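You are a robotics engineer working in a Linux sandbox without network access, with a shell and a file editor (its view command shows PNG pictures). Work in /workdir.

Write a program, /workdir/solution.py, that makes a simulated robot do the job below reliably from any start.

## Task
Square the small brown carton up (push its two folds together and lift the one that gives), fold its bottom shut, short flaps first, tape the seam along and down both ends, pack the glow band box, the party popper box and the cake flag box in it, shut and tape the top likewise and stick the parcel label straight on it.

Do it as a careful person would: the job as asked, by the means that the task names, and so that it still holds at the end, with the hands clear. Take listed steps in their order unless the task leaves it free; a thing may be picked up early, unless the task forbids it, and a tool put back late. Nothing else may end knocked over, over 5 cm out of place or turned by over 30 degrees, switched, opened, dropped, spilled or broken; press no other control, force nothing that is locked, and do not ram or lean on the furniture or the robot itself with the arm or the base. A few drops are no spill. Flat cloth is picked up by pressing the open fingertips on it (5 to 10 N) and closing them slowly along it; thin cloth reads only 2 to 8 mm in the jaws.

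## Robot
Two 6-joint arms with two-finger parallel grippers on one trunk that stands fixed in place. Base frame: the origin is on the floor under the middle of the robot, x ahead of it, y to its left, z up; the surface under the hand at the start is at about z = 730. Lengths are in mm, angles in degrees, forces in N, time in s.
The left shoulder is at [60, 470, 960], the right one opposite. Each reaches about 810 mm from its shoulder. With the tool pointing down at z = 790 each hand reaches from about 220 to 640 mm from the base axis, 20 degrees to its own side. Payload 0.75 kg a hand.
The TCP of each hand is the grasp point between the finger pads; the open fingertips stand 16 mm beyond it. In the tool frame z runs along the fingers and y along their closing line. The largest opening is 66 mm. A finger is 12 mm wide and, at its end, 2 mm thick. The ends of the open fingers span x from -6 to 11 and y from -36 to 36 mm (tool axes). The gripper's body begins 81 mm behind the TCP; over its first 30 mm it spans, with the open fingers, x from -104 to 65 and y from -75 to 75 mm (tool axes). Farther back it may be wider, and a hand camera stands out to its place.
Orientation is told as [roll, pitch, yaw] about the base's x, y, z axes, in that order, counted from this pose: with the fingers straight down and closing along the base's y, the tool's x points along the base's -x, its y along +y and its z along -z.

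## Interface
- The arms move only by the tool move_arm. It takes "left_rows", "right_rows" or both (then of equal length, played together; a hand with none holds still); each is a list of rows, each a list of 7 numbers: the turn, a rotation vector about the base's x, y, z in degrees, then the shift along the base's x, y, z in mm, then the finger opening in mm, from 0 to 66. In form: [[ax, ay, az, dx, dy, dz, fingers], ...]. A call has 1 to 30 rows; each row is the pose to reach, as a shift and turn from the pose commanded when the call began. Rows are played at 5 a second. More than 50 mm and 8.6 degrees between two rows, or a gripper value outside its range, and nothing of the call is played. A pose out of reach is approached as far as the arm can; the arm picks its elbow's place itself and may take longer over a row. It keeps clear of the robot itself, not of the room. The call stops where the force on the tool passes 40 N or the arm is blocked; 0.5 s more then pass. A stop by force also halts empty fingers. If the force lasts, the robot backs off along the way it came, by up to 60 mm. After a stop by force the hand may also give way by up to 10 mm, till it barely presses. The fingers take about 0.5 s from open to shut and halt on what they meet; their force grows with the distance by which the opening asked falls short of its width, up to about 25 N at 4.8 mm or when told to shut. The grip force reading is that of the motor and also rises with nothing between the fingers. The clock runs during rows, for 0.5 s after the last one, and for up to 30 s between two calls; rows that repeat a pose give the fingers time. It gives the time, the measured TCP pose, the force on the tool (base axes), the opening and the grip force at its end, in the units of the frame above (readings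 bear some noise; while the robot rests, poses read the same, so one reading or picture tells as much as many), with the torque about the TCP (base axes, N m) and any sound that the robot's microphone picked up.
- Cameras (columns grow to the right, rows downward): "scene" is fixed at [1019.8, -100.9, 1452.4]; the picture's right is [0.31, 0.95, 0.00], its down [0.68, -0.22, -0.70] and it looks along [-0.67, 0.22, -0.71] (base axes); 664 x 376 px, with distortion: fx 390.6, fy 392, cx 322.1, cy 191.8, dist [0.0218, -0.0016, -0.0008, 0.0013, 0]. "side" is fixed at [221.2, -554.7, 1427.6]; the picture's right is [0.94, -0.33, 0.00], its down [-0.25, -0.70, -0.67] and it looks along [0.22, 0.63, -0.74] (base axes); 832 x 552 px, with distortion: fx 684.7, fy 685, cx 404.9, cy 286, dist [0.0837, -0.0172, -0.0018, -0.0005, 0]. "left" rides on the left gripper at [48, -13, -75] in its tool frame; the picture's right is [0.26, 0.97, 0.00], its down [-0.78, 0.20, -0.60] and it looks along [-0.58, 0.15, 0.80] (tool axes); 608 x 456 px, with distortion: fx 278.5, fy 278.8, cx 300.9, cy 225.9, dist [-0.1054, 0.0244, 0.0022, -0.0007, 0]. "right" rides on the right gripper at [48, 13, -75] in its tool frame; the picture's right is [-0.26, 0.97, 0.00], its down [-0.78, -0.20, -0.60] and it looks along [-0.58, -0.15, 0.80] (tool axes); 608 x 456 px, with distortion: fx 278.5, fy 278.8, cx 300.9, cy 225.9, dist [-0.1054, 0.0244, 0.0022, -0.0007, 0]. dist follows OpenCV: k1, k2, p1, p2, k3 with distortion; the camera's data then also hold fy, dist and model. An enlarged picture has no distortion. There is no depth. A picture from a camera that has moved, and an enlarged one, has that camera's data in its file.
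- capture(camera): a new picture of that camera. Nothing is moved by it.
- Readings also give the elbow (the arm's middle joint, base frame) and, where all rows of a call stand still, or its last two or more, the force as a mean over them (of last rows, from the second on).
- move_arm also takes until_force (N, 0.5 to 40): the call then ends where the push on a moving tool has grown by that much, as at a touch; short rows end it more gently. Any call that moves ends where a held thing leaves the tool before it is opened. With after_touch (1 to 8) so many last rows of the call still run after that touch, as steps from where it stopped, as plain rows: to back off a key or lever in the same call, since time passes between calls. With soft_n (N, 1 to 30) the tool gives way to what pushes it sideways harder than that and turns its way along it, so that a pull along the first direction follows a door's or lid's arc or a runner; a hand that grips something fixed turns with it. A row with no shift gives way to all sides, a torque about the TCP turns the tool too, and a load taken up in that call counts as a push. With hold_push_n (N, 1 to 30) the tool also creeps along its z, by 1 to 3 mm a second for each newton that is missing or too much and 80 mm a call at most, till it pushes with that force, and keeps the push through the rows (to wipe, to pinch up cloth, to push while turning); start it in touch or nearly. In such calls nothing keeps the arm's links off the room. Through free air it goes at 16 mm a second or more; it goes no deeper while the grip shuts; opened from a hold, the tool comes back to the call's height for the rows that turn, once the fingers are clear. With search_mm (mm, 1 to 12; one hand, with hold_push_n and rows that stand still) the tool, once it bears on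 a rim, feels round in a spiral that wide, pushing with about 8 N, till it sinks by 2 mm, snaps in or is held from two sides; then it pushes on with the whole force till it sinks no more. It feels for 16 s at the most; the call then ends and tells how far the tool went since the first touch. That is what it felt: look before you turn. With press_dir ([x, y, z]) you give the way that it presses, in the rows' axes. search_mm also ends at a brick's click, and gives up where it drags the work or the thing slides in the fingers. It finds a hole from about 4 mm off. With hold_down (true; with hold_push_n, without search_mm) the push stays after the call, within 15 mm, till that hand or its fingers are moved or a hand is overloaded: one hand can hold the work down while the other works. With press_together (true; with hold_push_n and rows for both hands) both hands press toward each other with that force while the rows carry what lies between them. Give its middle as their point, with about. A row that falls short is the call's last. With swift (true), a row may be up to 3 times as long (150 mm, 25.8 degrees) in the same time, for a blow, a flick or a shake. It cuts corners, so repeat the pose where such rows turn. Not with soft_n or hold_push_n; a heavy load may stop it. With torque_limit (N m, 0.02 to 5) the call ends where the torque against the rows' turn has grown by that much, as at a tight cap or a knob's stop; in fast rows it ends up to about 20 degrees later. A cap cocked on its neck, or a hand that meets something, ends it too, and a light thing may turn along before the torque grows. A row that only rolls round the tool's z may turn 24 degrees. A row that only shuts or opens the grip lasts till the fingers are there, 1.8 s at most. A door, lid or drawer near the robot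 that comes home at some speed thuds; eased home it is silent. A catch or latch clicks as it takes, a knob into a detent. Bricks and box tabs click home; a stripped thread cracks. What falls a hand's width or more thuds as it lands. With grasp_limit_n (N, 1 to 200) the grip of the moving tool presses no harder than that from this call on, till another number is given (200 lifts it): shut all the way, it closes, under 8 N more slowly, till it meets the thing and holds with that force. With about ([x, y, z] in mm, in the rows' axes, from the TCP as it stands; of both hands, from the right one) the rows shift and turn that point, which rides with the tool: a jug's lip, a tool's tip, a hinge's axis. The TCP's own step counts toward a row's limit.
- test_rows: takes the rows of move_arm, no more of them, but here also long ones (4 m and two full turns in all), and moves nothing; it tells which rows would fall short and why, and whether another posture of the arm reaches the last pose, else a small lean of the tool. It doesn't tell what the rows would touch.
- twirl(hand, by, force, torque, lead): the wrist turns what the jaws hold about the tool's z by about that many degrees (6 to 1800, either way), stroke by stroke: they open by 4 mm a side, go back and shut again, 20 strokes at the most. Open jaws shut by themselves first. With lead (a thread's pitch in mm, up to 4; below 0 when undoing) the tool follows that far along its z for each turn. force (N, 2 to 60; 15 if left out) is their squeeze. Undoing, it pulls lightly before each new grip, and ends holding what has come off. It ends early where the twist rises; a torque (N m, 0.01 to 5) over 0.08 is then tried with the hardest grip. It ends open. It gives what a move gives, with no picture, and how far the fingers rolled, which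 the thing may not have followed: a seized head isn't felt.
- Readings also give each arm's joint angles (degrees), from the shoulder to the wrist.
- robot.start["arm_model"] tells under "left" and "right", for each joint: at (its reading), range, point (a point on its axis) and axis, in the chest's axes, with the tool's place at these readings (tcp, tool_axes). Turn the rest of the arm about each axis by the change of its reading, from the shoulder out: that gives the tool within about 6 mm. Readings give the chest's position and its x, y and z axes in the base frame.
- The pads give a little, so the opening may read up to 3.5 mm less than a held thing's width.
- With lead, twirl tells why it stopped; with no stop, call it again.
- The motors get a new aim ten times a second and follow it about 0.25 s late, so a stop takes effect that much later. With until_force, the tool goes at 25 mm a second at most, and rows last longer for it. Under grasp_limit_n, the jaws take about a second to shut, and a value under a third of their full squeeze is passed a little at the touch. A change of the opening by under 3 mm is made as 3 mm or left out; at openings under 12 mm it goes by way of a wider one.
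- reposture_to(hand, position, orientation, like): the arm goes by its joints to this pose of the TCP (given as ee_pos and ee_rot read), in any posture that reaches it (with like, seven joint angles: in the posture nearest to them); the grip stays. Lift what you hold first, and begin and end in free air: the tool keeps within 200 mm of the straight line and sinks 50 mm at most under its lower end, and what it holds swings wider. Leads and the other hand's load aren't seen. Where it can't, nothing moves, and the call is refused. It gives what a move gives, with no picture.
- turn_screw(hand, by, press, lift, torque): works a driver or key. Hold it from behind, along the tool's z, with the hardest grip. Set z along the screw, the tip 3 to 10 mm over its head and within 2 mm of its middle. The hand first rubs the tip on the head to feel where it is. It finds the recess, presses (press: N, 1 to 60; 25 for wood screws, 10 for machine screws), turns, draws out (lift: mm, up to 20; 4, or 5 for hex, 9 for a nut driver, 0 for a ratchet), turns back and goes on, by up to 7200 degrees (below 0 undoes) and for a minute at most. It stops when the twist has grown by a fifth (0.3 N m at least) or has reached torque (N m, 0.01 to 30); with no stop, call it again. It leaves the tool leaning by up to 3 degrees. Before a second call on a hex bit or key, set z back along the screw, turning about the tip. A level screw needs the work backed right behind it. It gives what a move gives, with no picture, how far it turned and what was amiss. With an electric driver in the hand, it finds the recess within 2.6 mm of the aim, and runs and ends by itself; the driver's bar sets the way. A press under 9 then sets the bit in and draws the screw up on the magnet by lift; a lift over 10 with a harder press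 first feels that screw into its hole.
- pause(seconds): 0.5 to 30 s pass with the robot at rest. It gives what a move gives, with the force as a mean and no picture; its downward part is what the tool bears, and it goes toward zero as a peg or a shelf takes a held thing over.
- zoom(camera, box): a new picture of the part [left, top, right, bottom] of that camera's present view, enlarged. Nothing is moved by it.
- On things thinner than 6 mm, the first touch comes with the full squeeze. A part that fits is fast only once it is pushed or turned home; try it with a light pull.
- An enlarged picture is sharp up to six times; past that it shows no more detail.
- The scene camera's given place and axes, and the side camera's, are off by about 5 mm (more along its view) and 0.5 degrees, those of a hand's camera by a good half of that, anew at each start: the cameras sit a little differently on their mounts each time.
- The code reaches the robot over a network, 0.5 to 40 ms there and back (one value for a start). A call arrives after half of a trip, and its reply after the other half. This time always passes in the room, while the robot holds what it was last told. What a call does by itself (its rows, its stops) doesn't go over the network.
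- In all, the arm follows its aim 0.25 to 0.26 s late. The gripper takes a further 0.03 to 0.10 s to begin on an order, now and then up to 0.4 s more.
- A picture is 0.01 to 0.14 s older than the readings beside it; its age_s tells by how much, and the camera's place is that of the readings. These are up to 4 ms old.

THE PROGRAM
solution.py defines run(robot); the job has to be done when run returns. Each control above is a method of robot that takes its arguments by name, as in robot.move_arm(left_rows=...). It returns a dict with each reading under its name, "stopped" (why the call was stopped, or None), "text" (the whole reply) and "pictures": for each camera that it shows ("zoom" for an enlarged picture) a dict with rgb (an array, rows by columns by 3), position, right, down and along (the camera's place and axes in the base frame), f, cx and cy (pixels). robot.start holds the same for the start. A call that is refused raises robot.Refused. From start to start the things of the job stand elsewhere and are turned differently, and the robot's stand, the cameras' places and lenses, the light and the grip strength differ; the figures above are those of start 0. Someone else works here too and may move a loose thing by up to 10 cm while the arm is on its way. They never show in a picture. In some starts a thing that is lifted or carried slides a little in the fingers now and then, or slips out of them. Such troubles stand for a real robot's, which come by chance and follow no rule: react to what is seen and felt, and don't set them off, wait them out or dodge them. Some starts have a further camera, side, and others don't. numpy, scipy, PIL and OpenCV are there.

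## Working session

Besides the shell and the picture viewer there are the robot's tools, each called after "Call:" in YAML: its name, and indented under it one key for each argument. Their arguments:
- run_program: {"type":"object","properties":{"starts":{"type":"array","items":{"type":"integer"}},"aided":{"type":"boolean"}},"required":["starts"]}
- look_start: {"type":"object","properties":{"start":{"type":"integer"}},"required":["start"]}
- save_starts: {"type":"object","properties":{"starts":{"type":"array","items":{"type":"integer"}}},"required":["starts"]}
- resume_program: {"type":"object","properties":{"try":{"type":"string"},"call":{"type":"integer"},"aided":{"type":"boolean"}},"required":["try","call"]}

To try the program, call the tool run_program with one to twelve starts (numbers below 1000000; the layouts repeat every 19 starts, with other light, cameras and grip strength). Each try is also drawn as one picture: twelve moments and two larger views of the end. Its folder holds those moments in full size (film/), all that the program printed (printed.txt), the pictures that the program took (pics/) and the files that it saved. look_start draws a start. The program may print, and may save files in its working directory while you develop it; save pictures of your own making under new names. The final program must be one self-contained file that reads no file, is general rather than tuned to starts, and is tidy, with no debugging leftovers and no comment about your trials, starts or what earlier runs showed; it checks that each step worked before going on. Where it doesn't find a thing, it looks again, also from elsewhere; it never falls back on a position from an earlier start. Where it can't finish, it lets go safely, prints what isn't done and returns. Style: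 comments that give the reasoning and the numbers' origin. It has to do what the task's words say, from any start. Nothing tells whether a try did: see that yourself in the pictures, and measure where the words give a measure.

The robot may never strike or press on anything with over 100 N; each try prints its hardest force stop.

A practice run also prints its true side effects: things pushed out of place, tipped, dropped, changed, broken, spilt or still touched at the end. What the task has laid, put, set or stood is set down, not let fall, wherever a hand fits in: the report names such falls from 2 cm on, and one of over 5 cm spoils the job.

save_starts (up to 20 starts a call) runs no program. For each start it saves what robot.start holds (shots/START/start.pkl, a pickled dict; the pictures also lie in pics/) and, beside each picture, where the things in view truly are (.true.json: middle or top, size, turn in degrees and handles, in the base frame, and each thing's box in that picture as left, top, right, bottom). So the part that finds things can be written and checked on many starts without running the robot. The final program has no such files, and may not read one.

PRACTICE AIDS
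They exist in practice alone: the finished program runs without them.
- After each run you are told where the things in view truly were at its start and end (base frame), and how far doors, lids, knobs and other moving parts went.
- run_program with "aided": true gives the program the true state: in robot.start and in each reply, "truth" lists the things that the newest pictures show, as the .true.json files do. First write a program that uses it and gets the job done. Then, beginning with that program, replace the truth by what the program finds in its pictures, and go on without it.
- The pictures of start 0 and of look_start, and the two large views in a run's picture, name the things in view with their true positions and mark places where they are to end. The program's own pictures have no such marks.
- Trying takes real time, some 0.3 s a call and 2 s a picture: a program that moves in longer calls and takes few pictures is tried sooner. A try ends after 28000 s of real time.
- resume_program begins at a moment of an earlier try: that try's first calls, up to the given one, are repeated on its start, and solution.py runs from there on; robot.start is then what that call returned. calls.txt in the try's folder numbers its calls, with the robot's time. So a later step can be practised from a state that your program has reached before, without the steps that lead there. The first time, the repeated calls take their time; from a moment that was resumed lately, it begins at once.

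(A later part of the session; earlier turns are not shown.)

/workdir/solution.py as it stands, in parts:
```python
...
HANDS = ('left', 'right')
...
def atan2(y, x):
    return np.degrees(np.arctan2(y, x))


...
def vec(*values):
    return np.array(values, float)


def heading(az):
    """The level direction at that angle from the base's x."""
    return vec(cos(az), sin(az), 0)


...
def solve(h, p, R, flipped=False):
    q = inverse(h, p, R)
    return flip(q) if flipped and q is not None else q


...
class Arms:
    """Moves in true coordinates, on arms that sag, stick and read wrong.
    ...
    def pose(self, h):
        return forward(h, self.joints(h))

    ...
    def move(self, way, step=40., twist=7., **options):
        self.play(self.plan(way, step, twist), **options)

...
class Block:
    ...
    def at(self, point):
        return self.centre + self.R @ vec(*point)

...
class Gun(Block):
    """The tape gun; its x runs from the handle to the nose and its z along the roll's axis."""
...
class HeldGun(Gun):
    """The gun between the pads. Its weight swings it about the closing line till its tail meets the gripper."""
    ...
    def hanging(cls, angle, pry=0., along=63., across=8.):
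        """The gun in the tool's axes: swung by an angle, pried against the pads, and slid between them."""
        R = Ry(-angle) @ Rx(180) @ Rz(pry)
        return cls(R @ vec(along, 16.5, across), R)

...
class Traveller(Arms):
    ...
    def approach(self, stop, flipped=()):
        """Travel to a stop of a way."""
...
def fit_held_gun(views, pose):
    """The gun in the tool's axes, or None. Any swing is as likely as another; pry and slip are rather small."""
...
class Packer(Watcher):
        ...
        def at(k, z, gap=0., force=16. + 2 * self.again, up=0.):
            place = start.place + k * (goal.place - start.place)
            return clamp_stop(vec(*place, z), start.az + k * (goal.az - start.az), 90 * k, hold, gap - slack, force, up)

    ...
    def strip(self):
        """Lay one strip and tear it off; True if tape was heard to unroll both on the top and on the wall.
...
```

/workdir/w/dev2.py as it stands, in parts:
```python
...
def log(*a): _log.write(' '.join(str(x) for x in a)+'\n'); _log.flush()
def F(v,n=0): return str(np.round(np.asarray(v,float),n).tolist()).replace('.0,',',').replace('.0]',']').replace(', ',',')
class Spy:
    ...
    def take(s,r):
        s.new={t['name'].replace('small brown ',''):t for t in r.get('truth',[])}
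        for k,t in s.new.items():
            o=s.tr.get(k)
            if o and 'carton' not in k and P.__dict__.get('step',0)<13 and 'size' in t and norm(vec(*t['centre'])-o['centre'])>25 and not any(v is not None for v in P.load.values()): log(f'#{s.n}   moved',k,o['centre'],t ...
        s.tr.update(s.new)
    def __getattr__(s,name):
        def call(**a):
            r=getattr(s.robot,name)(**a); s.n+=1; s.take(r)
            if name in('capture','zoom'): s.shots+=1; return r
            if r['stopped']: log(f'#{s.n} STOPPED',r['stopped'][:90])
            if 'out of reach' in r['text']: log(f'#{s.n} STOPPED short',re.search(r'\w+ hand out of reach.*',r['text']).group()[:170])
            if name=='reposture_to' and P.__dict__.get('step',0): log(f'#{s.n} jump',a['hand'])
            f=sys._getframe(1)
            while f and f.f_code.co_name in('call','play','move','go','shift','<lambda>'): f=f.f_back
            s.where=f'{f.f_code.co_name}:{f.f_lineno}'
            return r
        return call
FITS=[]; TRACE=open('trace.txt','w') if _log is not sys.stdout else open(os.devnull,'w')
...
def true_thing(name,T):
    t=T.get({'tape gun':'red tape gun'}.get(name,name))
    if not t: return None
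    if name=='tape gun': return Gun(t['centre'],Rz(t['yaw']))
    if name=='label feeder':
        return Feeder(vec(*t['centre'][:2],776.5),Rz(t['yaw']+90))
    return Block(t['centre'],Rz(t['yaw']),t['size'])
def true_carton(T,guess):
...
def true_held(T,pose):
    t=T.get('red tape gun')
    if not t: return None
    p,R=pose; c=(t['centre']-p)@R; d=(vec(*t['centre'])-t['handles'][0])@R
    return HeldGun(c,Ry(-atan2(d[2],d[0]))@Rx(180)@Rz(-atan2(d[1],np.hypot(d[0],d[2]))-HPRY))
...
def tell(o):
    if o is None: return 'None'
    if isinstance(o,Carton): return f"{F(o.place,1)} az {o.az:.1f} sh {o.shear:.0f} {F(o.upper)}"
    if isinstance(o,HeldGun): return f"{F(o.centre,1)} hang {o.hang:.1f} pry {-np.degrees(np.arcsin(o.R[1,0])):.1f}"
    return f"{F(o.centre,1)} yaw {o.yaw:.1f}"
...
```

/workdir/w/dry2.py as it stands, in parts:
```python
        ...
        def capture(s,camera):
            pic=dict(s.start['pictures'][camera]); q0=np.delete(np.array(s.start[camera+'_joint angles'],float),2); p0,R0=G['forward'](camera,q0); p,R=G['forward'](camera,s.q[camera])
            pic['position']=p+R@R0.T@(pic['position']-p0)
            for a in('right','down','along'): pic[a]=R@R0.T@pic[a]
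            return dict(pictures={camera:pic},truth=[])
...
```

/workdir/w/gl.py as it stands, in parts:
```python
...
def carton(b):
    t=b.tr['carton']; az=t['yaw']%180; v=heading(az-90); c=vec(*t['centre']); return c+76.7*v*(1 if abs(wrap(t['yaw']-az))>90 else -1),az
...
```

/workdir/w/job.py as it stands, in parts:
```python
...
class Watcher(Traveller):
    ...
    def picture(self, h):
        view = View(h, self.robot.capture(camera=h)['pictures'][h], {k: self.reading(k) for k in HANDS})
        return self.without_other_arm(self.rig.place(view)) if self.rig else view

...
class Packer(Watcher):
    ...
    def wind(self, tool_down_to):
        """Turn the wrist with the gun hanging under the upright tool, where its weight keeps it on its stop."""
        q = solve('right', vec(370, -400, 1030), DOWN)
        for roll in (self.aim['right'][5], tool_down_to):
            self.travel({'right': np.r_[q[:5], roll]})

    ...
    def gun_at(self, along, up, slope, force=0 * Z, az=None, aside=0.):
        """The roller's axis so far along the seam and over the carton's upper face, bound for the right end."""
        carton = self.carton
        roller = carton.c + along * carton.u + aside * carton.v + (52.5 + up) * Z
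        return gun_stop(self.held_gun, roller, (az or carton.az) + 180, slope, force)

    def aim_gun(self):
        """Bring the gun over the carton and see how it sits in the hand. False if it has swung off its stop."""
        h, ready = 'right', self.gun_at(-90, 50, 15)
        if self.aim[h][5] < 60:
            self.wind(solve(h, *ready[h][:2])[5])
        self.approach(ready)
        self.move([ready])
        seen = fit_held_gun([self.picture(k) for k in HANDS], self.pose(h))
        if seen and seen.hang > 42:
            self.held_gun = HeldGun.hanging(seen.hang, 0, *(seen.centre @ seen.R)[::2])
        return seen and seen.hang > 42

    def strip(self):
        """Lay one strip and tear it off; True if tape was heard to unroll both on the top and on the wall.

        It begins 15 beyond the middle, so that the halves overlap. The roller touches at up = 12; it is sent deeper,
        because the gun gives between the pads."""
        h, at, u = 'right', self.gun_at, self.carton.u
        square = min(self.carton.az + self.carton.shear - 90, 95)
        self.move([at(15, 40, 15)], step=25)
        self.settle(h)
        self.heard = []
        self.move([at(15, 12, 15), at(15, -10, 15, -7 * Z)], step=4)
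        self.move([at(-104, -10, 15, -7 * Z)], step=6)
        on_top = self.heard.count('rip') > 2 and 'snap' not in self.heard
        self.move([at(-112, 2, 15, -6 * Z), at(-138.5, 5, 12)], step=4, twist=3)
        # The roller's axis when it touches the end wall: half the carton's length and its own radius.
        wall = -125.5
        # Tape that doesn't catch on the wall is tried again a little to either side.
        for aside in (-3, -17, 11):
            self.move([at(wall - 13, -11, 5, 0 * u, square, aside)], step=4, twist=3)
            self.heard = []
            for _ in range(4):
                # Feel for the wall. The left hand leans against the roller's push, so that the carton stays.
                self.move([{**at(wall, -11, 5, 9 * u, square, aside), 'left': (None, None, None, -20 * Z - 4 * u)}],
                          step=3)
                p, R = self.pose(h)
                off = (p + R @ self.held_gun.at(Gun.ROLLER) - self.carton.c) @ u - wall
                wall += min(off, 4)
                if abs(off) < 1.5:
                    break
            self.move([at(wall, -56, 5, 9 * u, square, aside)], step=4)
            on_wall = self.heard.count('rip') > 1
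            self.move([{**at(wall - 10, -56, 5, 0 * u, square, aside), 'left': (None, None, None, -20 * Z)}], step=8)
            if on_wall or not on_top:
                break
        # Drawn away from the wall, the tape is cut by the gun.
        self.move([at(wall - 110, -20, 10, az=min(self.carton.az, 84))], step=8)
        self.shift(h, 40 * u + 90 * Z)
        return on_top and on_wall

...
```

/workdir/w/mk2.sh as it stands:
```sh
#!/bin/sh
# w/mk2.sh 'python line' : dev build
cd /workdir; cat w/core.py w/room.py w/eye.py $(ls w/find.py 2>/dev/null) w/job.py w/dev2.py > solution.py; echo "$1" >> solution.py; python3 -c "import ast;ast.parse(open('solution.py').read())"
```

```bash
cd /workdir && ls runs | tail -8; cat runs/105_start1010/log.txt | cut -c1-200 | sed -n '1,200p' | grep -n "" | tail -75; cat w/t50.py
```

```text
103_start1006
104_start1007
104_start1008
104_start1009
104_start1010
104_start1011
104_start1012
105_start1010
1:== 0 looking round at call 0, 0s 95 MB
2:   height error 1.75
3:   glow b:[-0,2] party :[-4,3] cake f:[-4,2] tape g:[0,3] label :[-4,4] order :[-2,3] tape g:[2,2] carton:[-2,3]
4:== 1 squaring the carton at call 45, 98s 280 MB
5:#49 carton v28 [406.9,-8.9] az 99.8 sh 2 [0,0,0,0] r0.54 | true [408,-11.8] az 100.0 sh 2 [0,0,0,0] 
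6:#59 carton v32 [347.2,27.7] az 91.7 sh 2 [0,0,0,0] r0.58 | true [349.6,25.1] az 92.0 sh 2 [0,0,0,0] 
7:#83 carton v36 [347.5,-8.1] az 90.8 sh 86 [0,0,0,0] r0.55 | true [349,-11.1] az 90.0 sh 85 [0,0,0,0] 
8:== 2 standing it bottom up at call 83, 178s 285 MB
9:#85 jump left
10:#86 jump right
11:#100 jump left
12:#101 jump right
13:#105 carton v40 [336,-1.3] az 80.6 sh 90 [2,2,0,-5] r0.47 | true [335.6,-3.1] az 80.0 sh 90 [-0,0,-0,0] 
14:== 3 folding the short bottom flaps at call 105, 215s 289 MB
15:#117 carton v44 [334.7,-0.9] az 81.1 sh 88 [68,2,63,-3] r0.51 | true [334.4,-2.4] az 80.0 sh 89 [70,0,65,0] 
16:== 4 shutting the bottom at call 117, 237s 289 MB
17:#133 carton v48 [359.2,-2.9] az 81.1 sh 88 [88,0,86,60] r0.53 | true [360.5,-5] az 82.0 sh 87 [89,0,86,60] 
18:#151 carton v50 [355.9,0.1] az 82.8 sh 88 [90,88,90,88] r0.65 | true [357.7,-2.5] az 83.0 sh 88 [90,90,90,90] 
19:== 5 taping the bottom at call 151, 305s 297 MB
20:#154 tape gun v51 [394.2,-373.6,768] yaw 7.2 r0.79 | true None 
21:#171 held_gun v54 [49.6,-16.9,44.8] hang 52.0 pry 0.4 r0.64 | true [50.1,-16.6,43] hang 52.1 pry 0.2 3s
22:#201 tape gun v55 [404.9,-387.3,768] yaw -6.9 r0.78 | true None 
23:#207 carton v57 [355.6,-0.7] az 83.0 sh 88 [90,88,90,88] r0.54 | true [356.8,-2.3] az 83.0 sh 88 [90,90,90,90] 
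24:   tape ......#########
25:== 6 turning it round at call 207, 492s 317 MB
26:#218 carton v61 [352.2,-0.1] az 134.3 sh 88 [90,90,90,90] r0.54 | true [353.3,-2.9] az 134.0 sh 88 [90,90,90,90] 
27:#229 carton v65 [350.5,-0.7] az 224.8 sh 89 [90,90,90,90] r0.49 | true [351.9,-3.6] az 225.0 sh 88 [90,90,90,90] 
28:#240 carton v69 [351.6,0.5] az 264.5 sh 88 [90,90,90,90] r0.51 | true [353,-2] az 264.0 sh 88 [90,90,90,90] 
29:== 7 taping the rest of the bottom at call 240, 557s 317 MB
30:#247 tape gun v72 [405.1,-387.2,768] yaw -7.2 r0.80 | true None 
31:#264 held_gun v75 [52.2,-16.5,36.1] hang 47.0 pry -0.0 r0.70 | true [52.4,-16.7,34.9] hang 47.6 pry -0.1 3s
32:#291 held_gun v77 [60.6,-11.5,23.3] hang 30.3 pry -4.5 r0.38 | true [61.3,-9.8,17.2] hang 28.1 pry -5.1 3s
33:#304 tape gun v78 [399.6,-387.8,768] yaw -6.4 r0.77 | true None 
34:#310 carton v80 [352.6,0.8] az 85.2 sh 88 [90,90,90,90] r0.47 | true [353.9,-2.1] az 85.0 sh 88 [90,90,90,90] 
35:   tape ############...
36:TROUBLE #310 Trouble with taping the rest of the bottom: the tape has not stuck all the way ['tape_half:2063']
37:#314 carton v82 [352.3,0.9] az 85.4 sh 87 [90,90,90,90] r0.48 | true [353.9,-2.1] az 85.0 sh 88 [90,90,90,90] 
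38:#321 tape gun v85 [399.9,-387.8,768] yaw -6.5 r0.79 | true None 
39:#338 held_gun v88 [53.1,-16.1,39.1] hang 45.5 pry -0.4 r0.62 | true [52.4,-15.5,33.8] hang 46.8 pry -1.5 3s
40:#367 held_gun v90 [59.5,-12.5,20.5] hang 29.0 pry -3.7 r0.46 | true [59.7,-11.3,14.7] hang 27.1 pry -4.2 3s
41:#380 tape gun v91 [399.1,-387.8,768] yaw -6.3 r0.78 | true None 
42:#386 carton v93 [352.4,2] az 85.6 sh 87 [90,90,90,90] r0.47 | true [354.9,0.1] az 85.0 sh 87 [90,90,90,90] 
43:   tape ############...
44:TROUBLE #386 Trouble with taping the rest of the bottom: the tape has not stuck all the way ['tape_half:2063']
45:#390 carton v95 [352.1,1.8] az 85.7 sh 87 [90,90,90,90] r0.46 | true [354.9,0.1] az 85.0 sh 87 [90,90,90,90] 
46:#397 tape gun v98 [399.5,-387.3,768] yaw -6.4 r0.78 | true None 
47:#414 held_gun v101 [54.1,-16.1,39.3] hang 44.7 pry -0.4 r0.57 | true [53.9,-15.5,33.5] hang 46.2 pry -1.2 3s
48:#444 held_gun v103 [62.9,-8.3,12.9] hang 19.1 pry -7.5 r0.38 | true [62.9,-7.8,6.1] hang 18.5 pry -6.2 3s
49:#457 tape gun v104 [399.1,-389.9,768] yaw -7.4 r0.78 | true None 
50:#463 carton v106 [355.3,2.8] az 86.9 sh 87 [90,90,90,90] r0.47 | true [357.6,0.4] az 87.0 sh 87 [90,90,90,90] 
51:   tape ############...
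52:TROUBLE #463 Trouble with taping the rest of the bottom: the tape has not stuck all the way ['tape_half:2063']
53:#467 carton v108 [355.6,3.3] az 87.0 sh 87 [90,90,90,90] r0.47 | true [357.6,0.4] az 87.0 sh 87 [90,90,90,90] 
54:#474 tape gun v111 [399.5,-389.8,768] yaw -7.5 r0.77 | true None 
55:#491 held_gun v114 [52.9,-16.1,38] hang 45.8 pry -0.4 r0.64 | true [53.1,-15.4,33.9] hang 46.3 pry -1.2 3s
56:#518 held_gun v116 [57.2,-12.1,22.3] hang 27.8 pry -4.1 r0.45 | true [60.5,-10.5,15.3] hang 27.1 pry -3.9 3s
57:#531 tape gun v117 [400.2,-386.4,768] yaw -4.8 r0.78 | true None 
58:#537 carton v119 [356.8,2.8] az 87.2 sh 88 [90,90,90,90] r0.48 | true [358.6,1.4] az 87.0 sh 87 [90,90,90,90] 
59:   tape ############...
60:TROUBLE #537 Trouble with taping the rest of the bottom: the tape has not stuck all the way ['tape_half:2063']
61:FAILED #537 Trouble('gave up') []
import glob,re,os,sys,numpy as np
rows=[]
for d in sorted(sum((glob.glob('runs/'+p) for p in sys.argv[1:]),[])):
    if not os.path.exists(d+'/trace.txt'): continue
    src=open(d+'/solution.py').read().split('\n'); L=open(d+'/log.txt').read()
    held={int(m[1]):m[2] for m in re.finditer(r'#(\d+) held_gun v\d+ .*?\| true (.*?)( \ds)?\s*\n',L)}
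    cart={int(m[1]):m[2] for m in re.finditer(r'#(\d+) carton v\d+ (.*?) \[[^\]]*\] r.*?\| true (.*?) \[[^\]]*\] *\n',L)}
    cur=None
    for l in open(d+'/trace.txt'):
        m=re.match(r'#(\d+) strip:(\d+) (.*)',l)
        if not m: continue
        n,code=int(m[1]),src[int(m[2])-1]; rips=l.count('rip')
        if 'at(15, 40' in code:
            cur=dict(run=d[5:],n=n,held=held.get(max([k for k in held if k<n],default=0)),cart=cart.get(max([k for k in cart if k<n],default=0)),s=''); rows.append(cur)
        elif cur is None: continue
        elif 'wall - 13' in code: cur['s']+=' |'
        elif 'at(wall, -11' in code: cur['s']+='p'+'R'*rips
        elif 'at(wall, -56' in code: cur['s']+='d'+'R'*rips
        if 'snap' in l and 'wall - 110' not in code: cur['s']+='S'
for r in rows:
    if os.environ.get('ALL') or r['s'].count('|')>1 or 'S' in r['s']: print(r['run'],r['n'],r['held'],'|',r['cart'],r['s'])
print(len(rows),'strips; asides',np.bincount([r['s'].count('|') for r in rows]))
import collections; print(collections.Counter(r['s'] for r in rows).most_common(8))
H=np.array([[*map(float,re.findall(r'-?[\d.]+',r['held'])),r['s'].count('|')] for r in rows if r['held'] and r['held']!='None'])
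print(np.round(np.percentile(H,(0,5,25,50,75,95,100),axis=0),1))
```

```bash
cd /workdir && grep -n "strip\|aim_gun\|take_gun" runs/105_start1010/trace.txt | cut -c1-220 | sed -n 1,90p
```

```text
98:#157 take_gun:1998 r p=[340,-398,763] e=[-0.9,0.1,-0] F=[2,-0,5] w=49.9 
101:#160 take_gun:2000 r p=[339,-397,762] e=[-2,1.1,-0.9] F=[-3,-1,3] w=24.4 
102:#161 take_gun:2006 r p=[446,-405,928] e=[-1.6,2.1,-3.2] F=[-10,-1,-5] w=22.0 
103:#162 take_gun:2007 r p=[496,-409,947] e=[-2.7,3.1,-4] F=[-11,-1,-6] w=21.8 
104:#163 take_gun:2008 r p=[460,-420,997] e=[0.5,1.5,-3.9] F=[12,2,-2] w=21.8 
108:#169 aim_gun:2077 r p=[314,-276,1042] e=[0.5,-0.3,-2] F=[2,0,-11] w=21.8 
109:#172 strip:2090 r p=[323,-175,1034] e=[0.2,-1.6,-1.5] F=[-8,-3,-4] w=21.8 
112:#175 strip:2093 r p=[320,-174,985] e=[-2.2,0,0.4] F=[-4,-2,7] w=23.5 rip
113:#176 strip:2094 r p=[306,-290,986] e=[-1.4,2.3,1.2] F=[8,2,-2] w=23.5 rip rip rip rip
114:#177 strip:2096 r p=[302,-329,989] e=[-1.2,1.4,-0.9] F=[1,1,-1] w=21.8 
115:#178 strip:2101 r p=[291,-335,950] e=[-0.6,1.5,0.4] F=[2,-0,0] w=21.8 
116:#179 strip:2105 l p=[370,76,928] e=[-1.3,0.6,2.3] F=[-0,5,15] w=65.8 r p=[293,-322,950] e=[-0.3,1,0.5] F=[-7,-8,-0] w=22.3 rip
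117:#180 strip:2112 r p=[294,-321,906] e=[0.2,1.5,1.4] F=[-8,-6,2] w=22.6 
118:#181 strip:2114 l p=[370,76,928] e=[-1.3,0.5,2.4] F=[7,-8,23] w=65.8 r p=[292,-330,904] e=[-0.8,1.8,-0.7] F=[4,1,-3] w=22.6 
119:#182 strip:2101 r p=[278,-332,949] e=[-0.2,1.5,-0.5] F=[7,1,-12] w=22.6 
120:#183 strip:2105 l p=[369,76,928] e=[-2.2,0.5,2.6] F=[-4,8,14] w=65.8 r p=[280,-319,951] e=[0.5,1.5,1.9] F=[-4,-7,-6] w=22.6 rip
121:#184 strip:2105 l p=[369,76,928] e=[-2.2,0.5,2.6] F=[-3,6,14] w=65.8 r p=[280,-318,952] e=[0.1,0.8,2.2] F=[-6,-7,-4] w=22.6 
122:#185 strip:2112 r p=[281,-316,905] e=[0.9,1.3,0.6] F=[-5,-5,1] w=22.9 rip
123:#186 strip:2114 l p=[369,76,928] e=[-2,0.6,2.7] F=[2,-4,21] w=65.8 r p=[278,-326,903] e=[-0.8,1,-1.2] F=[3,0,-4] w=22.9 
124:#187 strip:2118 r p=[291,-423,958] e=[0.5,1.6,-0.4] F=[1,1,-11] w=22.9 snap
125:#188 strip:2119 r p=[295,-385,1048] e=[-0.6,0.4,0.1] F=[0,2,-11] w=22.9 
166:#250 take_gun:1998 r p=[347,-398,764] e=[-0.2,0.2,0.7] F=[3,-0,5] w=49.9 
169:#253 take_gun:2000 r p=[345,-399,762] e=[-2,-0.9,-1.1] F=[-3,-2,4] w=22.0 
170:#254 take_gun:2006 r p=[451,-413,927] e=[-2.7,-1.6,-4.1] F=[-10,-2,-6] w=21.8 
171:#255 take_gun:2007 r p=[502,-419,946] e=[-2.2,-0.8,-5.2] F=[-12,-1,-7] w=21.8 
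172:#256 take_gun:2008 r p=[465,-428,995] e=[-0.3,0.1,-5.5] F=[12,1,-3] w=21.8 
176:#262 aim_gun:2077 r p=[318,-277,1042] e=[0.7,-1,-2] F=[1,1,-10] w=21.8 
177:#265 strip:2090 r p=[322,-172,1033] e=[-0.1,-1.8,-1.4] F=[-8,-5,-3] w=21.8 
180:#268 strip:2093 r p=[320,-170,986] e=[-1.9,-0.2,1.7] F=[1,-0,7] w=23.2 rip
181:#269 strip:2094 r p=[310,-288,985] e=[-0.1,1,1.2] F=[9,2,-2] w=23.2 rip rip rip
182:#270 strip:2096 r p=[306,-326,988] e=[-0.1,1.1,-1] F=[-0,1,-1] w=21.8 rip
183:#271 strip:2101 r p=[295,-333,949] e=[-0.6,0.5,-0.4] F=[1,0,-0] w=21.8 
184:#272 strip:2105 l p=[357,80,928] e=[-1.9,0.8,2.3] F=[-5,10,15] w=65.8 r p=[299,-320,950] e=[1.5,0.3,0.6] F=[-8,-7,1] w=22.0 
185:#273 strip:2112 r p=[300,-318,904] e=[2.4,1.9,0.2] F=[-7,-4,1] w=22.0 
186:#274 strip:2114 l p=[358,80,928] e=[-1.5,0.7,2.4] F=[3,-4,22] w=65.8 r p=[297,-328,903] e=[0.8,0.9,-1.1] F=[4,2,-5] w=22.0 
187:#275 strip:2101 r p=[283,-330,949] e=[1.1,0.6,-0.2] F=[7,0,-12] w=22.0 
188:#276 strip:2105 l p=[358,80,928] e=[-1.5,0.7,2.4] F=[-4,8,13] w=65.8 r p=[286,-316,950] e=[3,1.8,1] F=[-3,-5,-5] w=22.0 
189:#277 strip:2105 l p=[358,80,928] e=[-1.6,0.8,2.5] F=[-4,7,13] w=65.8 r p=[286,-314,951] e=[2.4,1.1,1.8] F=[-5,-6,-2] w=22.3 
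190:#278 strip:2105 l p=[358,80,928] e=[-1.5,0.8,2.5] F=[-3,7,14] w=65.8 r p=[286,-312,951] e=[2.4,1,2] F=[-6,-7,0] w=22.6 
191:#279 strip:2105 l p=[358,80,928] e=[-1.4,0.9,2.4] F=[-2,8,13] w=65.8 r p=[286,-312,951] e=[2.3,-0.5,1.9] F=[-7,-10,1] w=22.6 
192:#280 strip:2112 r p=[286,-310,907] e=[2.1,1.6,2.4] F=[-8,-4,2] w=22.6 
193:#281 strip:2114 l p=[358,80,928] e=[-1,0.6,2.4] F=[4,-5,23] w=65.8 r p=[284,-321,904] e=[0.7,0.5,-0.2] F=[4,1,-7] w=22.6 
194:#282 strip:2101 r p=[312,-326,949] e=[1.3,1,-0.3] F=[-1,-0,-11] w=22.6 
195:#283 strip:2105 l p=[358,80,928] e=[-1,0.7,2.5] F=[-3,7,14] w=65.8 r p=[314,-313,952] e=[1.6,0.6,2.5] F=[-5,-8,-1] w=22.6 
196:#284 strip:2112 r p=[314,-309,906] e=[2.1,3.5,2] F=[-6,-4,2] w=22.6 
197:#285 strip:2114 l p=[358,80,928] e=[-0.8,0.8,2.4] F=[7,-7,24] w=65.8 r p=[311,-322,903] e=[0.1,0.9,-1] F=[4,1,-7] w=22.6 
198:#286 strip:2118 r p=[297,-417,958] e=[0.7,-0.1,0.3] F=[-1,1,-11] w=22.6 snap
199:#287 strip:2119 r p=[300,-376,1047] e=[0.4,0.8,-0.6] F=[0,-0,-12] w=22.6 
201:#289 aim_gun:2077 r p=[312,-275,1042] e=[0.2,0.2,-1.7] F=[-1,1,-10] w=22.6 
223:#324 take_gun:1998 r p=[341,-399,763] e=[-1.2,0.7,-0.1] F=[1,0,4] w=50.2 
226:#327 take_gun:2000 r p=[342,-399,763] e=[-0.1,-0.1,-0.2] F=[-1,-1,4] w=22.0 
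227:#328 take_gun:2006 r p=[447,-411,929] e=[-1.7,0.4,-2.7] F=[-9,-1,-6] w=22.0 
228:#329 take_gun:2007 r p=[498,-417,947] e=[-1.4,0.1,-3.9] F=[-11,-1,-7] w=21.8 
229:#330 take_gun:2008 r p=[460,-427,997] e=[-0.3,-0.5,-3.8] F=[12,3,-3] w=21.8 
233:#336 aim_gun:2077 r p=[323,-277,1043] e=[1,-1.1,-1.1] F=[1,0,-9] w=21.8 
234:#339 strip:2090 r p=[327,-174,1034] e=[-0.3,-1.1,-0.9] F=[-9,-4,-3] w=21.8 
237:#342 strip:2093 r p=[325,-175,985] e=[-3,-1.8,0.4] F=[2,-1,9] w=23.2 rip
238:#343 strip:2094 r p=[317,-292,985] e=[-1.4,0.4,0.5] F=[8,2,-2] w=23.2 rip rip rip rip
239:#344 strip:2096 r p=[314,-331,989] e=[-0.9,-0.3,-1.1] F=[2,1,-1] w=21.8 
240:#345 strip:2101 r p=[300,-338,949] e=[-1,-1.2,-0.1] F=[2,-1,-1] w=21.8 
241:#346 strip:2105 l p=[356,80,928] e=[-2.3,0.5,2.5] F=[-5,8,15] w=65.8 r p=[303,-320,951] e=[1,3.5,1.7] F=[-7,-2,-0] w=21.8 
242:#347 strip:2105 l p=[356,80,928] e=[-2.2,0.6,2.4] F=[-3,8,15] w=65.8 r p=[303,-319,951] e=[0.8,0.5,1.3] F=[-8,-8,-2] w=21.8 
243:#348 strip:2105 l p=[357,80,928] e=[-2,0.6,2.4] F=[-2,7,14] w=65.8 r p=[303,-318,950] e=[1,0,0.6] F=[-7,-6,-1] w=21.8 
244:#349 strip:2112 r p=[303,-316,906] e=[0.5,1.2,1.2] F=[-7,-4,1] w=22.0 
245:#350 strip:2114 l p=[357,80,928] e=[-1.8,0.7,2.5] F=[5,-6,22] w=65.8 r p=[301,-327,904] e=[-0.8,0.2,-0.7] F=[4,1,-5] w=22.0 
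246:#351 strip:2101 r p=[288,-329,949] e=[0.1,-0.3,-0.1] F=[7,1,-10] w=22.0 
247:#352 strip:2105 l p=[357,80,928] e=[-1.8,0.6,2.5] F=[-2,6,14] w=65.8 r p=[290,-314,951] e=[1.1,1.5,1.4] F=[-7,-5,-4] w=22.0 
248:#353 strip:2105 l p=[357,80,928] e=[-1.7,0.6,2.5] F=[-2,6,15] w=65.8 r p=[290,-313,951] e=[1,1,1.6] F=[-4,-6,-2] w=22.3 
249:#354 strip:2105 l p=[357,80,928] e=[-1.7,0.6,2.5] F=[-2,6,15] w=65.8 r p=[290,-310,951] e=[1.4,1.4,1.2] F=[-7,-6,-0] w=22.3 
250:#355 strip:2105 l p=[357,80,928] e=[-1.5,0.8,2.3] F=[-1,7,15] w=65.8 r p=[290,-310,950] e=[1.2,-0.3,1.1] F=[-7,-10,1] w=22.3 
251:#356 strip:2112 r p=[289,-308,906] e=[0.4,1.2,1.4] F=[-7,-4,2] w=22.3 
252:#357 strip:2114 l p=[357,81,928] e=[-1.2,1,2.3] F=[3,-5,22] w=65.8 r p=[287,-320,904] e=[-0.8,-0.6,-0.4] F=[3,1,-6] w=22.3 
253:#358 strip:2101 r p=[316,-325,949] e=[-0,-0.1,-0.4] F=[-0,0,-10] w=22.3 
254:#359 strip:2105 l p=[357,81,928] e=[-1.4,1,2.3] F=[-2,6,16] w=65.8 r p=[318,-311,951] e=[0.9,0,1.8] F=[-4,-7,-1] w=22.3 
255:#360 strip:2112 r p=[318,-309,906] e=[0.8,2,1.9] F=[-6,-4,1] w=22.3 
256:#361 strip:2114 l p=[358,81,928] e=[-1,1.3,2.3] F=[2,-2,23] w=65.8 r p=[315,-320,904] e=[-0.8,0.4,-0.6] F=[5,0,-7] w=22.3 
257:#362 strip:2118 r p=[303,-415,957] e=[-0.7,0.2,-0.6] F=[0,1,-11] w=22.3 snap
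258:#363 strip:2119 r p=[305,-376,1047] e=[-1.9,-0.9,-1.2] F=[0,1,-10] w=22.3 
260:#365 aim_gun:2077 r p=[319,-279,1044] e=[0.2,-0.6,-0.8] F=[0,2,-10] w=22.3 
282:#400 take_gun:1998 r p=[340,-399,763] e=[-1.4,0.1,0.2] F=[3,-0,5] w=49.6 
285:#403 take_gun:2000 r p=[340,-399,761] e=[-1.9,-0.2,-1.5] F=[-2,-0,4] w=22.0 
286:#404 take_gun:2006 r p=[446,-410,928] e=[-2.4,0.6,-3.2] F=[-10,-2,-5] w=22.0 
287:#405 take_gun:2007 r p=[497,-416,947] e=[-1.5,0.8,-3.8] F=[-11,-2,-7] w=21.8 
288:#406 take_gun:2008 r p=[460,-426,997] e=[-0.6,0.6,-4.2] F=[13,1,-3] w=21.8 
292:#412 aim_gun:2077 r p=[324,-276,1042] e=[0.8,-0.5,-2.7] F=[1,0,-10] w=21.8 
293:#415 strip:2090 r p=[328,-175,1032] e=[-0.5,-1,-3] F=[-8,-4,-4] w=21.8 
295:#417 strip:2093 r p=[328,-173,986] e=[-0.4,0.2,1.2] F=[2,-1,8] w=22.9 rip
296:#418 strip:2094 r p=[321,-291,986] e=[0.7,1.4,1] F=[9,2,-3] w=23.2 rip rip rip rip
297:#419 strip:2096 r p=[318,-330,990] e=[1.2,0.6,-0.1] F=[-0,1,-1] w=21.8 
298:#420 strip:2101 r p=[303,-337,949] e=[0.5,-0.5,-0.4] F=[2,1,-0] w=21.8 
```

```bash
cd /workdir && cat > w/hook2.py <<'EOF'

_play2=Arms.play
def probe(tag):
    r=S.robot.capture(camera='scene'); S.n+=1; S.shots+=1
    T={t['name'].replace('small brown ',''):t for t in r.get('truth',[])}
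    if 'red tape gun' not in T or 'carton' not in T: log('   probe',tag,'unseen',list(T)); return
    g=T['red tape gun']; c=true_carton(T,P.carton); pose=P.pose('right'); hg=true_held(T,pose)
    d=vec(*g['centre'])-g['handles'][0]
    roller=pose[0]+pose[1]@hg.at(Gun.ROLLER); believed=pose[0]+pose[1]@P.held_gun.at(Gun.ROLLER)
    n=heading(c.az+c.shear-90); rel=roller-c.c
    log(f'   probe #{S.n} {tag} gunaz {atan2(d[1],d[0]):.1f} yaw {g["yaw"]} tilt {g.get("tilt")} wall {c.az+c.shear-90:.1f} roller n {rel@n:.1f} v {rel@c.v:.1f} z {rel[2]-52.5:.1f} believed {F(((believed-P.carton.c)@P.carton.u,(believed-P.carton.c)@P.carton.v,believed[2]-P.carton.c[2]-52.5),1)} {tell(hg)} heard {P.heard}')
    if FIRST:
        FIRST.pop(); log(T)
FIRST=[1]
def play2(self,rows,**k):
    _play2(self,rows,**k)
    if S.where.startswith('strip'): probe(S.where)
Arms.play=play2
EOF
w/mk2.sh "$(cat w/hook2.py)
UNTIL=8
Packer.attempt=lambda self,name,step:(step(),True)[1]" && tail -5 solution.py | cut -c1-150; sed -n 236,244p runs/105_start1010/calls.txt | cut -c1-120
```

```text
    _play2(self,rows,**k)
    if S.where.startswith('strip'): probe(S.where)
Arms.play=play2
UNTIL=8
Packer.attempt=lambda self,name,step:(step(),True)[1]
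236 472.5 s move_arm
237 477.7 s move_arm
238 478.4 s move_arm
239 478.4 s capture
240 478.5 s capture
241 481.2 s move_arm
242 481.2 s capture
243 481.3 s capture
244 485.0 s move_arm
```

Call:
resume_program:
  try: "105_start1010"
  call: 240
  aided: true

```text
start 1010: the program ran to its end; ended at 626 s after 72 calls; force stops 0; side effects: none; picture: runs/106_start1010/film.png
truly, at the start (base frame, mm): small brown carton middle [395.0, 62.0, 732.0], turned -80.0 degrees; glow band box middle [325.0, -264.0, 757.0], turned 6.0 degrees; small brown carton inside top [351.0, 55.0, 808.0], turned -80.0 degrees; party popper box middle [394.0, 352.0, 760.0], turned -99.0 degrees; cake flag box middle [310.0, 365.0, 755.0], turned -99.0 degrees; parcel label middle [507.0, 335.0, 814.0], turned -99.0 degrees; label feeder middle [533.0, 331.0, 776.0], turned -99.0 degrees; order board middle [433.0, 346.0, 734.0], turned -99.0 degrees; small brown carton back bottom flap middle [332.0, -100.0, 741.0], turned to 0.0 degrees (shut 90.0, open 0.0); small brown carton front bottom flap middle [307.0, 48.0, 732.0], turned to 0.0 degrees (shut 90.0, open 0.0); small brown carton right bottom flap middle [342.0, -134.0, 734.0], turned to -0.0 degrees (shut 90.0, open 0.0); small brown carton left wall middle [389.0, 97.0, 738.0], turned to 2.0 degrees (shut 90.0, open 0.0); small brown carton left bottom flap middle [305.0, 83.0, 738.0], turned to 0.0 degrees (shut 90.0, open 0.0); small brown carton back wall middle [419.0, -86.0, 741.0], turned to 178.0 degrees (shut 90.0, open 0.0); small brown carton left top flap middle [473.0, 111.0, 738.0], turned to 0.0 degrees (shut 90.0, open 0.0); small brown carton right wall middle [425.0, -120.0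, 734.0], turned to 2.0 degrees (shut 90.0, open 0.0)
truly, at the end (base frame, mm): small brown carton middle [431.0, -10.0, 856.0], turned 85.0 degrees; glow band box middle [325.0, -264.0, 757.0], turned 6.0 degrees; small brown carton inside top [354.0, -4.0, 901.0], turned 85.0 degrees; party popper box middle [394.0, 352.0, 760.0], turned -99.0 degrees; cake flag box middle [310.0, 365.0, 755.0], turned -99.0 degrees; parcel label middle [507.0, 335.0, 814.0], turned -99.0 degrees; small brown carton left bottom flap middle [350.0, -74.0, 903.0], turned to 90.0 degrees (shut 90.0, open 0.0); small brown carton right bottom flap middle [359.0, 73.0, 903.0], turned to 90.0 degrees (shut 90.0, open 0.0); small brown carton left wall middle [345.0, -112.0, 856.0], turned to 87.5 degrees (shut 90.0, open 0.0); small brown carton right wall middle [364.0, 111.0, 856.0], turned to 87.5 degrees (shut 90.0, open 0.0); small brown carton back bottom flap middle [316.0, 6.0, 907.0], turned to 90.3 degrees (shut 90.0, open 0.0); small brown carton front bottom flap middle [393.0, -7.0, 907.0], turned to 90.3 degrees (shut 90.0, open 0.0); small brown carton back wall middle [278.0, 9.0, 856.0], turned to 92.5 degrees (shut 90.0, open 0.0); small brown carton left top flap middle [345.0, -112.0, 772.0], turned to -0.0 degrees (shut 90.0, open 0.0); small brown carton right top flap middle [364.0, 111.0, 772.0], turned to -0.0 degrees (shut 90.0, open 0.0); red tape gun middle [397.0, -392.0, 768.0], turned -7.0 degrees
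truly, parts that move: small brown carton back bottom flap turns from 90 (shut) to 0 (open) degrees: 0 at the start, 0 to 90.3 on the way, 90.3 at the end; small brown carton front bottom flap turns from 90 (shut) to 0 (open) degrees: 0 at the start, 0 to 90.3 on the way, 90.3 at the end; small brown carton right bottom flap turns from 90 (shut) to 0 (open) degrees: -0 at the start, -0 to 121.6 on the way, 90 at the end; small brown carton left wall turns from 90 (shut) to 0 (open) degrees: 2 at the start, 2 to 134.7 on the way, 87.5 at the end; small brown carton left bottom flap turns from 90 (shut) to 0 (open) degrees: 0 at the start, 0 to 130.6 on the way, 90 at the end; small brown carton back wall turns from 90 (shut) to 0 (open) degrees: 178 at the start, 45.3 to 178 on the way, 92.5 at the end; small brown carton left top flap turns from 90 (shut) to 0 (open) degrees: 0 at the start, 0 to 0 on the way, -0 at the end; small brown carton right wall turns from 90 (shut) to 0 (open) degrees: 2 at the start, 2 to 134.7 on the way, 87.5 at the end
```

```bash
cd /workdir && cut -c1-260 runs/106_start1010/log.txt
```

```text
resumed /workdir/runs/105_start1010/keys.pkl 7 0.01
== 7 taping the rest of the bottom at call 240, 0s 97 MB
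#247 tape gun v3 [405,-387.1,768] yaw -7.2 r0.79 | true None 
#264 held_gun v6 [50.9,-16.5,34.4] hang 46.5 pry -0.0 r0.67 | true [51.5,-15.6,33.3] hang 46.8 pry -1.0 3s
#293 held_gun v8 [56.3,-11.1,20] hang 27.1 pry -5.2 r0.38 | true [59.8,-9.9,14.1] hang 25.9 pry -5.3 3s
#306 tape gun v9 [395.9,-388.3,768] yaw -5.9 r0.79 | true None 
#312 carton v11 [352.7,1.6] az 85.8 sh 88 [90,90,90,90] r0.47 | true [354.9,-0.1] az 85.0 sh 88 [90,90,90,90] 
   tape ############...
FAILED #312 Trouble('the tape has not stuck all the way') ['<lambda>:2631', 'tape_half:2063']
```

```bash
cd /workdir && python3 - <<'EOF'
s=open('w/hook2.py').read()
s=s.replace("    if S.where.startswith('strip'): probe(S.where)\n","    f=sys._getframe(1)\n    while f.f_code.co_name in('move','go','shift'): f=f.f_back\n    if f.f_code.co_name=='strip': probe(open(__file__).read().split('\\n')[f.f_lineno-1].strip()[10:36] if 0 else f.f_lineno)\n")
open('w/hook2.py','w').write(s)
EOF
w/mk2.sh "$(cat w/hook2.py)
UNTIL=8
Packer.attempt=lambda self,name,step:(step(),True)[1]" && grep -n "def strip" solution.py
```

```text
2083:    def strip(self):
```

Call:
resume_program:
  try: "105_start1010"
  call: 240
  aided: true

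```text
start 1010: the program ran to its end; ended at 626 s after 93 calls; force stops 0; side effects: none; picture: runs/107_start1010/film.png
truly, at the start (base frame, mm): small brown carton middle [395.0, 62.0, 732.0], turned -80.0 degrees; glow band box middle [325.0, -264.0, 757.0], turned 6.0 degrees; small brown carton inside top [351.0, 55.0, 808.0], turned -80.0 degrees; party popper box middle [394.0, 352.0, 760.0], turned -99.0 degrees; cake flag box middle [310.0, 365.0, 755.0], turned -99.0 degrees; parcel label middle [507.0, 335.0, 814.0], turned -99.0 degrees; label feeder middle [533.0, 331.0, 776.0], turned -99.0 degrees; order board middle [433.0, 346.0, 734.0], turned -99.0 degrees; small brown carton back bottom flap middle [332.0, -100.0, 741.0], turned to 0.0 degrees (shut 90.0, open 0.0); small brown carton front bottom flap middle [307.0, 48.0, 732.0], turned to 0.0 degrees (shut 90.0, open 0.0); small brown carton right bottom flap middle [342.0, -134.0, 734.0], turned to -0.0 degrees (shut 90.0, open 0.0); small brown carton left wall middle [389.0, 97.0, 738.0], turned to 2.0 degrees (shut 90.0, open 0.0); small brown carton left bottom flap middle [305.0, 83.0, 738.0], turned to 0.0 degrees (shut 90.0, open 0.0); small brown carton back wall middle [419.0, -86.0, 741.0], turned to 178.0 degrees (shut 90.0, open 0.0); small brown carton left top flap middle [473.0, 111.0, 738.0], turned to 0.0 degrees (shut 90.0, open 0.0); small brown carton right wall middle [425.0, -120.0, 734.0], turned to 2.0 degrees (shut 90.0, open 0.0)
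truly, at the end (base frame, mm): small brown carton middle [430.0, -10.0, 856.0], turned 85.0 degrees; glow band box middle [325.0, -264.0, 757.0], turned 6.0 degrees; small brown carton inside top [354.0, -4.0, 901.0], turned 85.0 degrees; party popper box middle [394.0, 352.0, 760.0], turned -99.0 degrees; cake flag box middle [310.0, 365.0, 755.0], turned -99.0 degrees; parcel label middle [507.0, 335.0, 814.0], turned -99.0 degrees; small brown carton left bottom flap middle [349.0, -74.0, 903.0], turned to 90.0 degrees (shut 90.0, open 0.0); small brown carton right bottom flap middle [359.0, 73.0, 903.0], turned to 90.0 degrees (shut 90.0, open 0.0); small brown carton left wall middle [345.0, -112.0, 856.0], turned to 87.5 degrees (shut 90.0, open 0.0); small brown carton right wall middle [364.0, 111.0, 856.0], turned to 87.5 degrees (shut 90.0, open 0.0); small brown carton back bottom flap middle [316.0, 6.0, 907.0], turned to 90.3 degrees (shut 90.0, open 0.0); small brown carton front bottom flap middle [392.0, -7.0, 907.0], turned to 90.3 degrees (shut 90.0, open 0.0); small brown carton back wall middle [278.0, 9.0, 856.0], turned to 92.5 degrees (shut 90.0, open 0.0); small brown carton left top flap middle [345.0, -112.0, 772.0], turned to -0.0 degrees (shut 90.0, open 0.0); small brown carton right top flap middle [364.0, 111.0, 772.0], turned to -0.0 degrees (shut 90.0, open 0.0); red tape gun middle [400.0, -394.0, 768.0], turned -9.0 degrees
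truly, parts that move: small brown carton back bottom flap turns from 90 (shut) to 0 (open) degrees: 0 at the start, 0 to 90.3 on the way, 90.3 at the end; small brown carton front bottom flap turns from 90 (shut) to 0 (open) degrees: 0 at the start, 0 to 90.3 on the way, 90.3 at the end; small brown carton right bottom flap turns from 90 (shut) to 0 (open) degrees: -0 at the start, -0 to 90 on the way, 90 at the end; small brown carton left wall turns from 90 (shut) to 0 (open) degrees: 2 at the start, 2 to 87.7 on the way, 87.5 at the end; small brown carton left bottom flap turns from 90 (shut) to 0 (open) degrees: 0 at the start, 0 to 90 on the way, 90 at the end; small brown carton back wall turns from 90 (shut) to 0 (open) degrees: 178 at the start, 92.3 to 178 on the way, 92.5 at the end; small brown carton left top flap turns from 90 (shut) to 0 (open) degrees: 0 at the start, 0 to 0 on the way, -0 at the end; small brown carton right wall turns from 90 (shut) to 0 (open) degrees: 2 at the start, 2 to 87.7 on the way, 87.5 at the end
```

```bash
cd /workdir && cut -c1-230 runs/107_start1010/log.txt; grep -o "'red tape gun': {[^}]*}" runs/107_start1010/log.txt
```

```text
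resumed /workdir/runs/106_start1010/keys.pkl 7 0.0
== 7 taping the rest of the bottom at call 240, 0s 90 MB
#247 tape gun v3 [404.5,-387.2,768] yaw -7.4 r0.79 | true None 
#264 held_gun v6 [52.2,-16.5,36.1] hang 47.0 pry -0.0 r0.66 | true [53,-15.6,34.5] hang 46.9 pry -0.8 3s
   probe #266 2090 gunaz 84.5 yaw 84.0 tilt 89 wall 81.6 roller n 13.0 v 0.6 z 34.2 believed [12.9,-0.1,36.7] [53.4,-15.8,34.2] hang 46.9 pry -0.9 heard ['rip', 'rip', 'snap']
{'carton': {'name': 'small brown carton', 'centre': [429.0, -13.0, 856.0], 'size': [220.0, 101.0, 4.0], 'yaw': 84.0, 'tilt': 90, 'foot_top_z': [806.0, 907.0]}, 'glow band box': {'name': 'glow band box', 'centre': [325.0, -264.0, 7
   probe #270 2093 gunaz 84.0 yaw 84.0 tilt 88 wall 81.6 roller n 23.6 v -0.6 z 11.6 believed [13.6,-2.6,-11.3] [51.1,-22.9,32.1] hang 46.3 pry 7.1 heard ['rip']
   probe #272 2094 gunaz 83.4 yaw 83.0 tilt 87 wall 81.6 roller n -93.9 v 2.4 z 14.0 believed [-104.9,-0.8,-12.2] [50.1,-23.9,31.8] hang 46.0 pry 8.0 heard ['rip', 'rip', 'rip', 'rip']
   probe #274 2096 gunaz 79.0 yaw 79.0 tilt 90 wall 81.6 roller n -138.8 v 18.1 z 1.1 believed [-138.5,-0.5,2.3] [54.9,-15.4,30.5] hang 41.6 pry -0.3 heard ['rip', 'rip', 'rip', 'rip', 'rip']
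   probe #276 2101 gunaz 77.7 yaw 78.0 tilt 90 wall 81.6 roller n -139.7 v 12.7 z -14.6 believed [-138.6,-5.5,-12.1] [55,-15.3,30.5] hang 41.8 pry -0.6 heard ['rip', 'rip', 'rip', 'rip', 'rip']
   probe #278 2105 gunaz 76.6 yaw 77.0 tilt 90 wall 81.6 roller n -126.6 v 19.5 z -13.7 believed [-124.1,-1,-7.6] [55.5,-14.4,30.2] hang 41.0 pry -1.9 heard []
   probe #280 2112 gunaz 72.7 yaw 73.0 tilt 91 wall 81.6 roller n -128.8 v 31.3 z -62.5 believed [-121.7,-0.8,-52.1] [56.6,-13,26.7] hang 37.4 pry -3.3 heard []
   probe #282 2114 gunaz 72.1 yaw 73.0 tilt 92 wall 81.6 roller n -141.4 v 32.1 z -68.3 believed [-133.9,-2.7,-56.6] [57.4,-12.3,26.4] hang 36.6 pry -3.5 heard []
   probe #284 2101 gunaz 72.7 yaw 73.0 tilt 92 wall 81.6 roller n -145.2 v 17.0 z -23.3 believed [-136.6,-15.8,-11.4] [56.9,-12.4,26.3] hang 37.3 pry -3.6 heard []
   probe #286 2105 gunaz 72.3 yaw 73.0 tilt 91 wall 81.6 roller n -128.8 v 20.5 z -17.5 believed [-121.2,-13.5,-6.3] [57.6,-12.7,26.6] hang 36.9 pry -3.5 heard []
   probe #288 2105 gunaz 70.2 yaw 71.0 tilt 92 wall 81.6 roller n -129.9 v 26.9 z -21.3 believed [-118.9,-13.8,-6] [58.6,-11.2,24.4] hang 34.9 pry -4.8 heard []
   probe #290 2105 gunaz 69.7 yaw 70.0 tilt 92 wall 81.6 roller n -129.1 v 28.9 z -21.3 believed [-117.4,-13.5,-6] [58.8,-11.1,23.6] hang 34.4 pry -4.7 heard []
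   probe #292 2105 gunaz 69.1 yaw 70.0 tilt 92 wall 81.6 roller n -129.5 v 29.2 z -21.3 believed [-117,-13.9,-6] [58.7,-11.1,23.2] hang 33.7 pry -4.7 heard []
   probe #294 2112 gunaz 64.5 yaw 65.0 tilt 93 wall 81.6 roller n -131.3 v 44.0 z -63.9 believed [-114.3,-13.3,-49.5] [60.3,-10.7,19] hang 29.3 pry -4.5 heard []
   probe #296 2114 gunaz 64.5 yaw 65.0 tilt 94 wall 81.6 roller n -143.8 v 42.6 z -69.7 believed [-126.5,-16.4,-56] [60.5,-11.4,18.5] hang 28.8 pry -4.4 heard []
   probe #298 2101 gunaz 65.1 yaw 65.0 tilt 94 wall 81.6 roller n -144.3 v 68.3 z -25.7 believed [-128.9,10.9,-11.9] [60.2,-11.1,18.7] hang 29.4 pry -4.2 heard []
   probe #300 2105 gunaz 64.5 yaw 65.0 tilt 94 wall 82.6 roller n -131.3 v 69.0 z -19.9 believed [-114.7,14.2,-6.2] [60.4,-10.9,18.7] hang 29.1 pry -4.3 heard []
   probe #302 2105 gunaz 64.5 yaw 65.0 tilt 94 wall 82.6 roller n -131.3 v 69.0 z -19.9 believed [-114.5,14.4,-6.1] [60.1,-10.7,18.7] hang 29.1 pry -4.3 heard []
   probe #304 2112 gunaz 58.8 yaw 60.0 tilt 95 wall 82.6 roller n -135.3 v 84.6 z -63.4 believed [-110.3,13.8,-51] [61,-10.5,13] hang 23.4 pry -3.9 heard []
   probe #306 2114 gunaz 59.3 yaw 60.0 tilt 95 wall 82.6 roller n -149.1 v 79.2 z -71.7 believed [-123.3,9.2,-57.8] [60.3,-10.5,12.7] hang 23.5 pry -4.3 heard ['snap']
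   probe #308 2118 gunaz 63.4 yaw 64.0 tilt 92 wall 82.6 roller n -245.9 v 61.6 z -33.5 believed [-224.4,0.6,-21.2] [59.7,-10.2,15.8] hang 26.3 pry -4.4 heard ['snap']
   probe #310 2119 gunaz 63.2 yaw 64.0 tilt 92 wall 82.6 roller n -206.7 v 62.3 z 55.3 believed [-184.8,0.2,69.1] [61,-10,15.6] hang 26.4 pry -4.9 heard ['snap']
#314 held_gun v30 [57.8,-9.8,19.8] hang 27.2 pry -6.4 r0.38 | true [61.1,-10.4,16.1] hang 27.4 pry -4.7 3s
#327 tape gun v31 [398.5,-389.5,768] yaw -7.2 r0.79 | true [400,-394,768] yaw -9.0 
#333 carton v33 [352.4,2] az 85.6 sh 88 [90,90,90,90] r0.46 | true [353.9,-0.1] az 85.0 sh 88 [90,90,90,90] 
   tape ############...
FAILED #333 Trouble('the tape has not stuck all the way') ['<lambda>:2633', 'tape_half:2063']
'red tape gun': {'name': 'red tape gun', 'centre': [343.0, -110.0, 1031.0], 'size': [307.0, 125.0, 58.0], 'yaw': 84.0, 'tilt': 89, 'foot_top_z': [928.0, 1134.0], 'handles': [[334.0, -204.0, 1041.0]]}
```

```bash
cd /workdir && cp w/job.py w/bak/job_103.py && python3 - <<'EOF'
s=open('w/job.py').read()
old=s[s.index("    def aim_gun(self):"):s.index("    def strip(self):")]
new='''    def see_gun(self, least):
        """See how the gun sits in the hand. False if it has swung so far off its stop that it hangs by less."""
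        seen = fit_held_gun([self.picture(h) for h in HANDS], self.pose('right'))
        if seen and seen.hang > least:
            self.held_gun = HeldGun.hanging(seen.hang, 0, *(seen.centre @ seen.R)[::2])
        return seen and seen.hang > least

    def aim_gun(self):
        """Bring the gun over the carton. False if it no longer lies on its stop."""
        h, ready = 'right', self.gun_at(-90, 50, 15)
        if self.aim[h][5] < 60:
            self.wind(solve(h, *ready[h][:2])[5])
        self.approach(ready)
        self.move([ready])
        return self.see_gun(42)

'''
s=s.replace(old,new)
old=s[s.index("        # The roller's axis when it touches the end wall"):s.index("            self.heard = []\n            for _ in range(4):")]
new='''        # Tape that doesn't catch on the wall is tried again a little to either side.
        for aside in (-3, -17, 11):
            # The roller's axis when it touches the end wall: half the carton's length and its own radius.
            wall = -125.5
            self.move([at(wall - 13, -11, 5, 0 * u, square, aside)], step=4, twist=3)
            if self.see_gun(30):
                self.move([at(wall - 13, -11, 5, 0 * u, square + BIAS, aside)], step=4, twist=3)
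'''
s=s.replace(old,new)
s=s.replace("at(wall, -11, 5, 9 * u, square, aside)","at(wall, -11, 5, 9 * u, square + BIAS, aside)").replace("at(wall, -56, 5, 9 * u, square, aside)","at(wall, -56, 5, 9 * u, square + BIAS, aside)").replace("at(wall - 10, -56, 5, 0 * u, square, aside)","at(wall - 10, -56, 5, 0 * u, square + BIAS, aside)")
open('w/job.py','w').write(s)
EOF
w/mk2.sh "$(cat w/hook2.py)
UNTIL=8; BIAS=0; FIRST=[]
Packer.attempt=lambda self,name,step:(step(),True)[1]" && grep -n "def strip" solution.py
```

```text
2087:    def strip(self):
```

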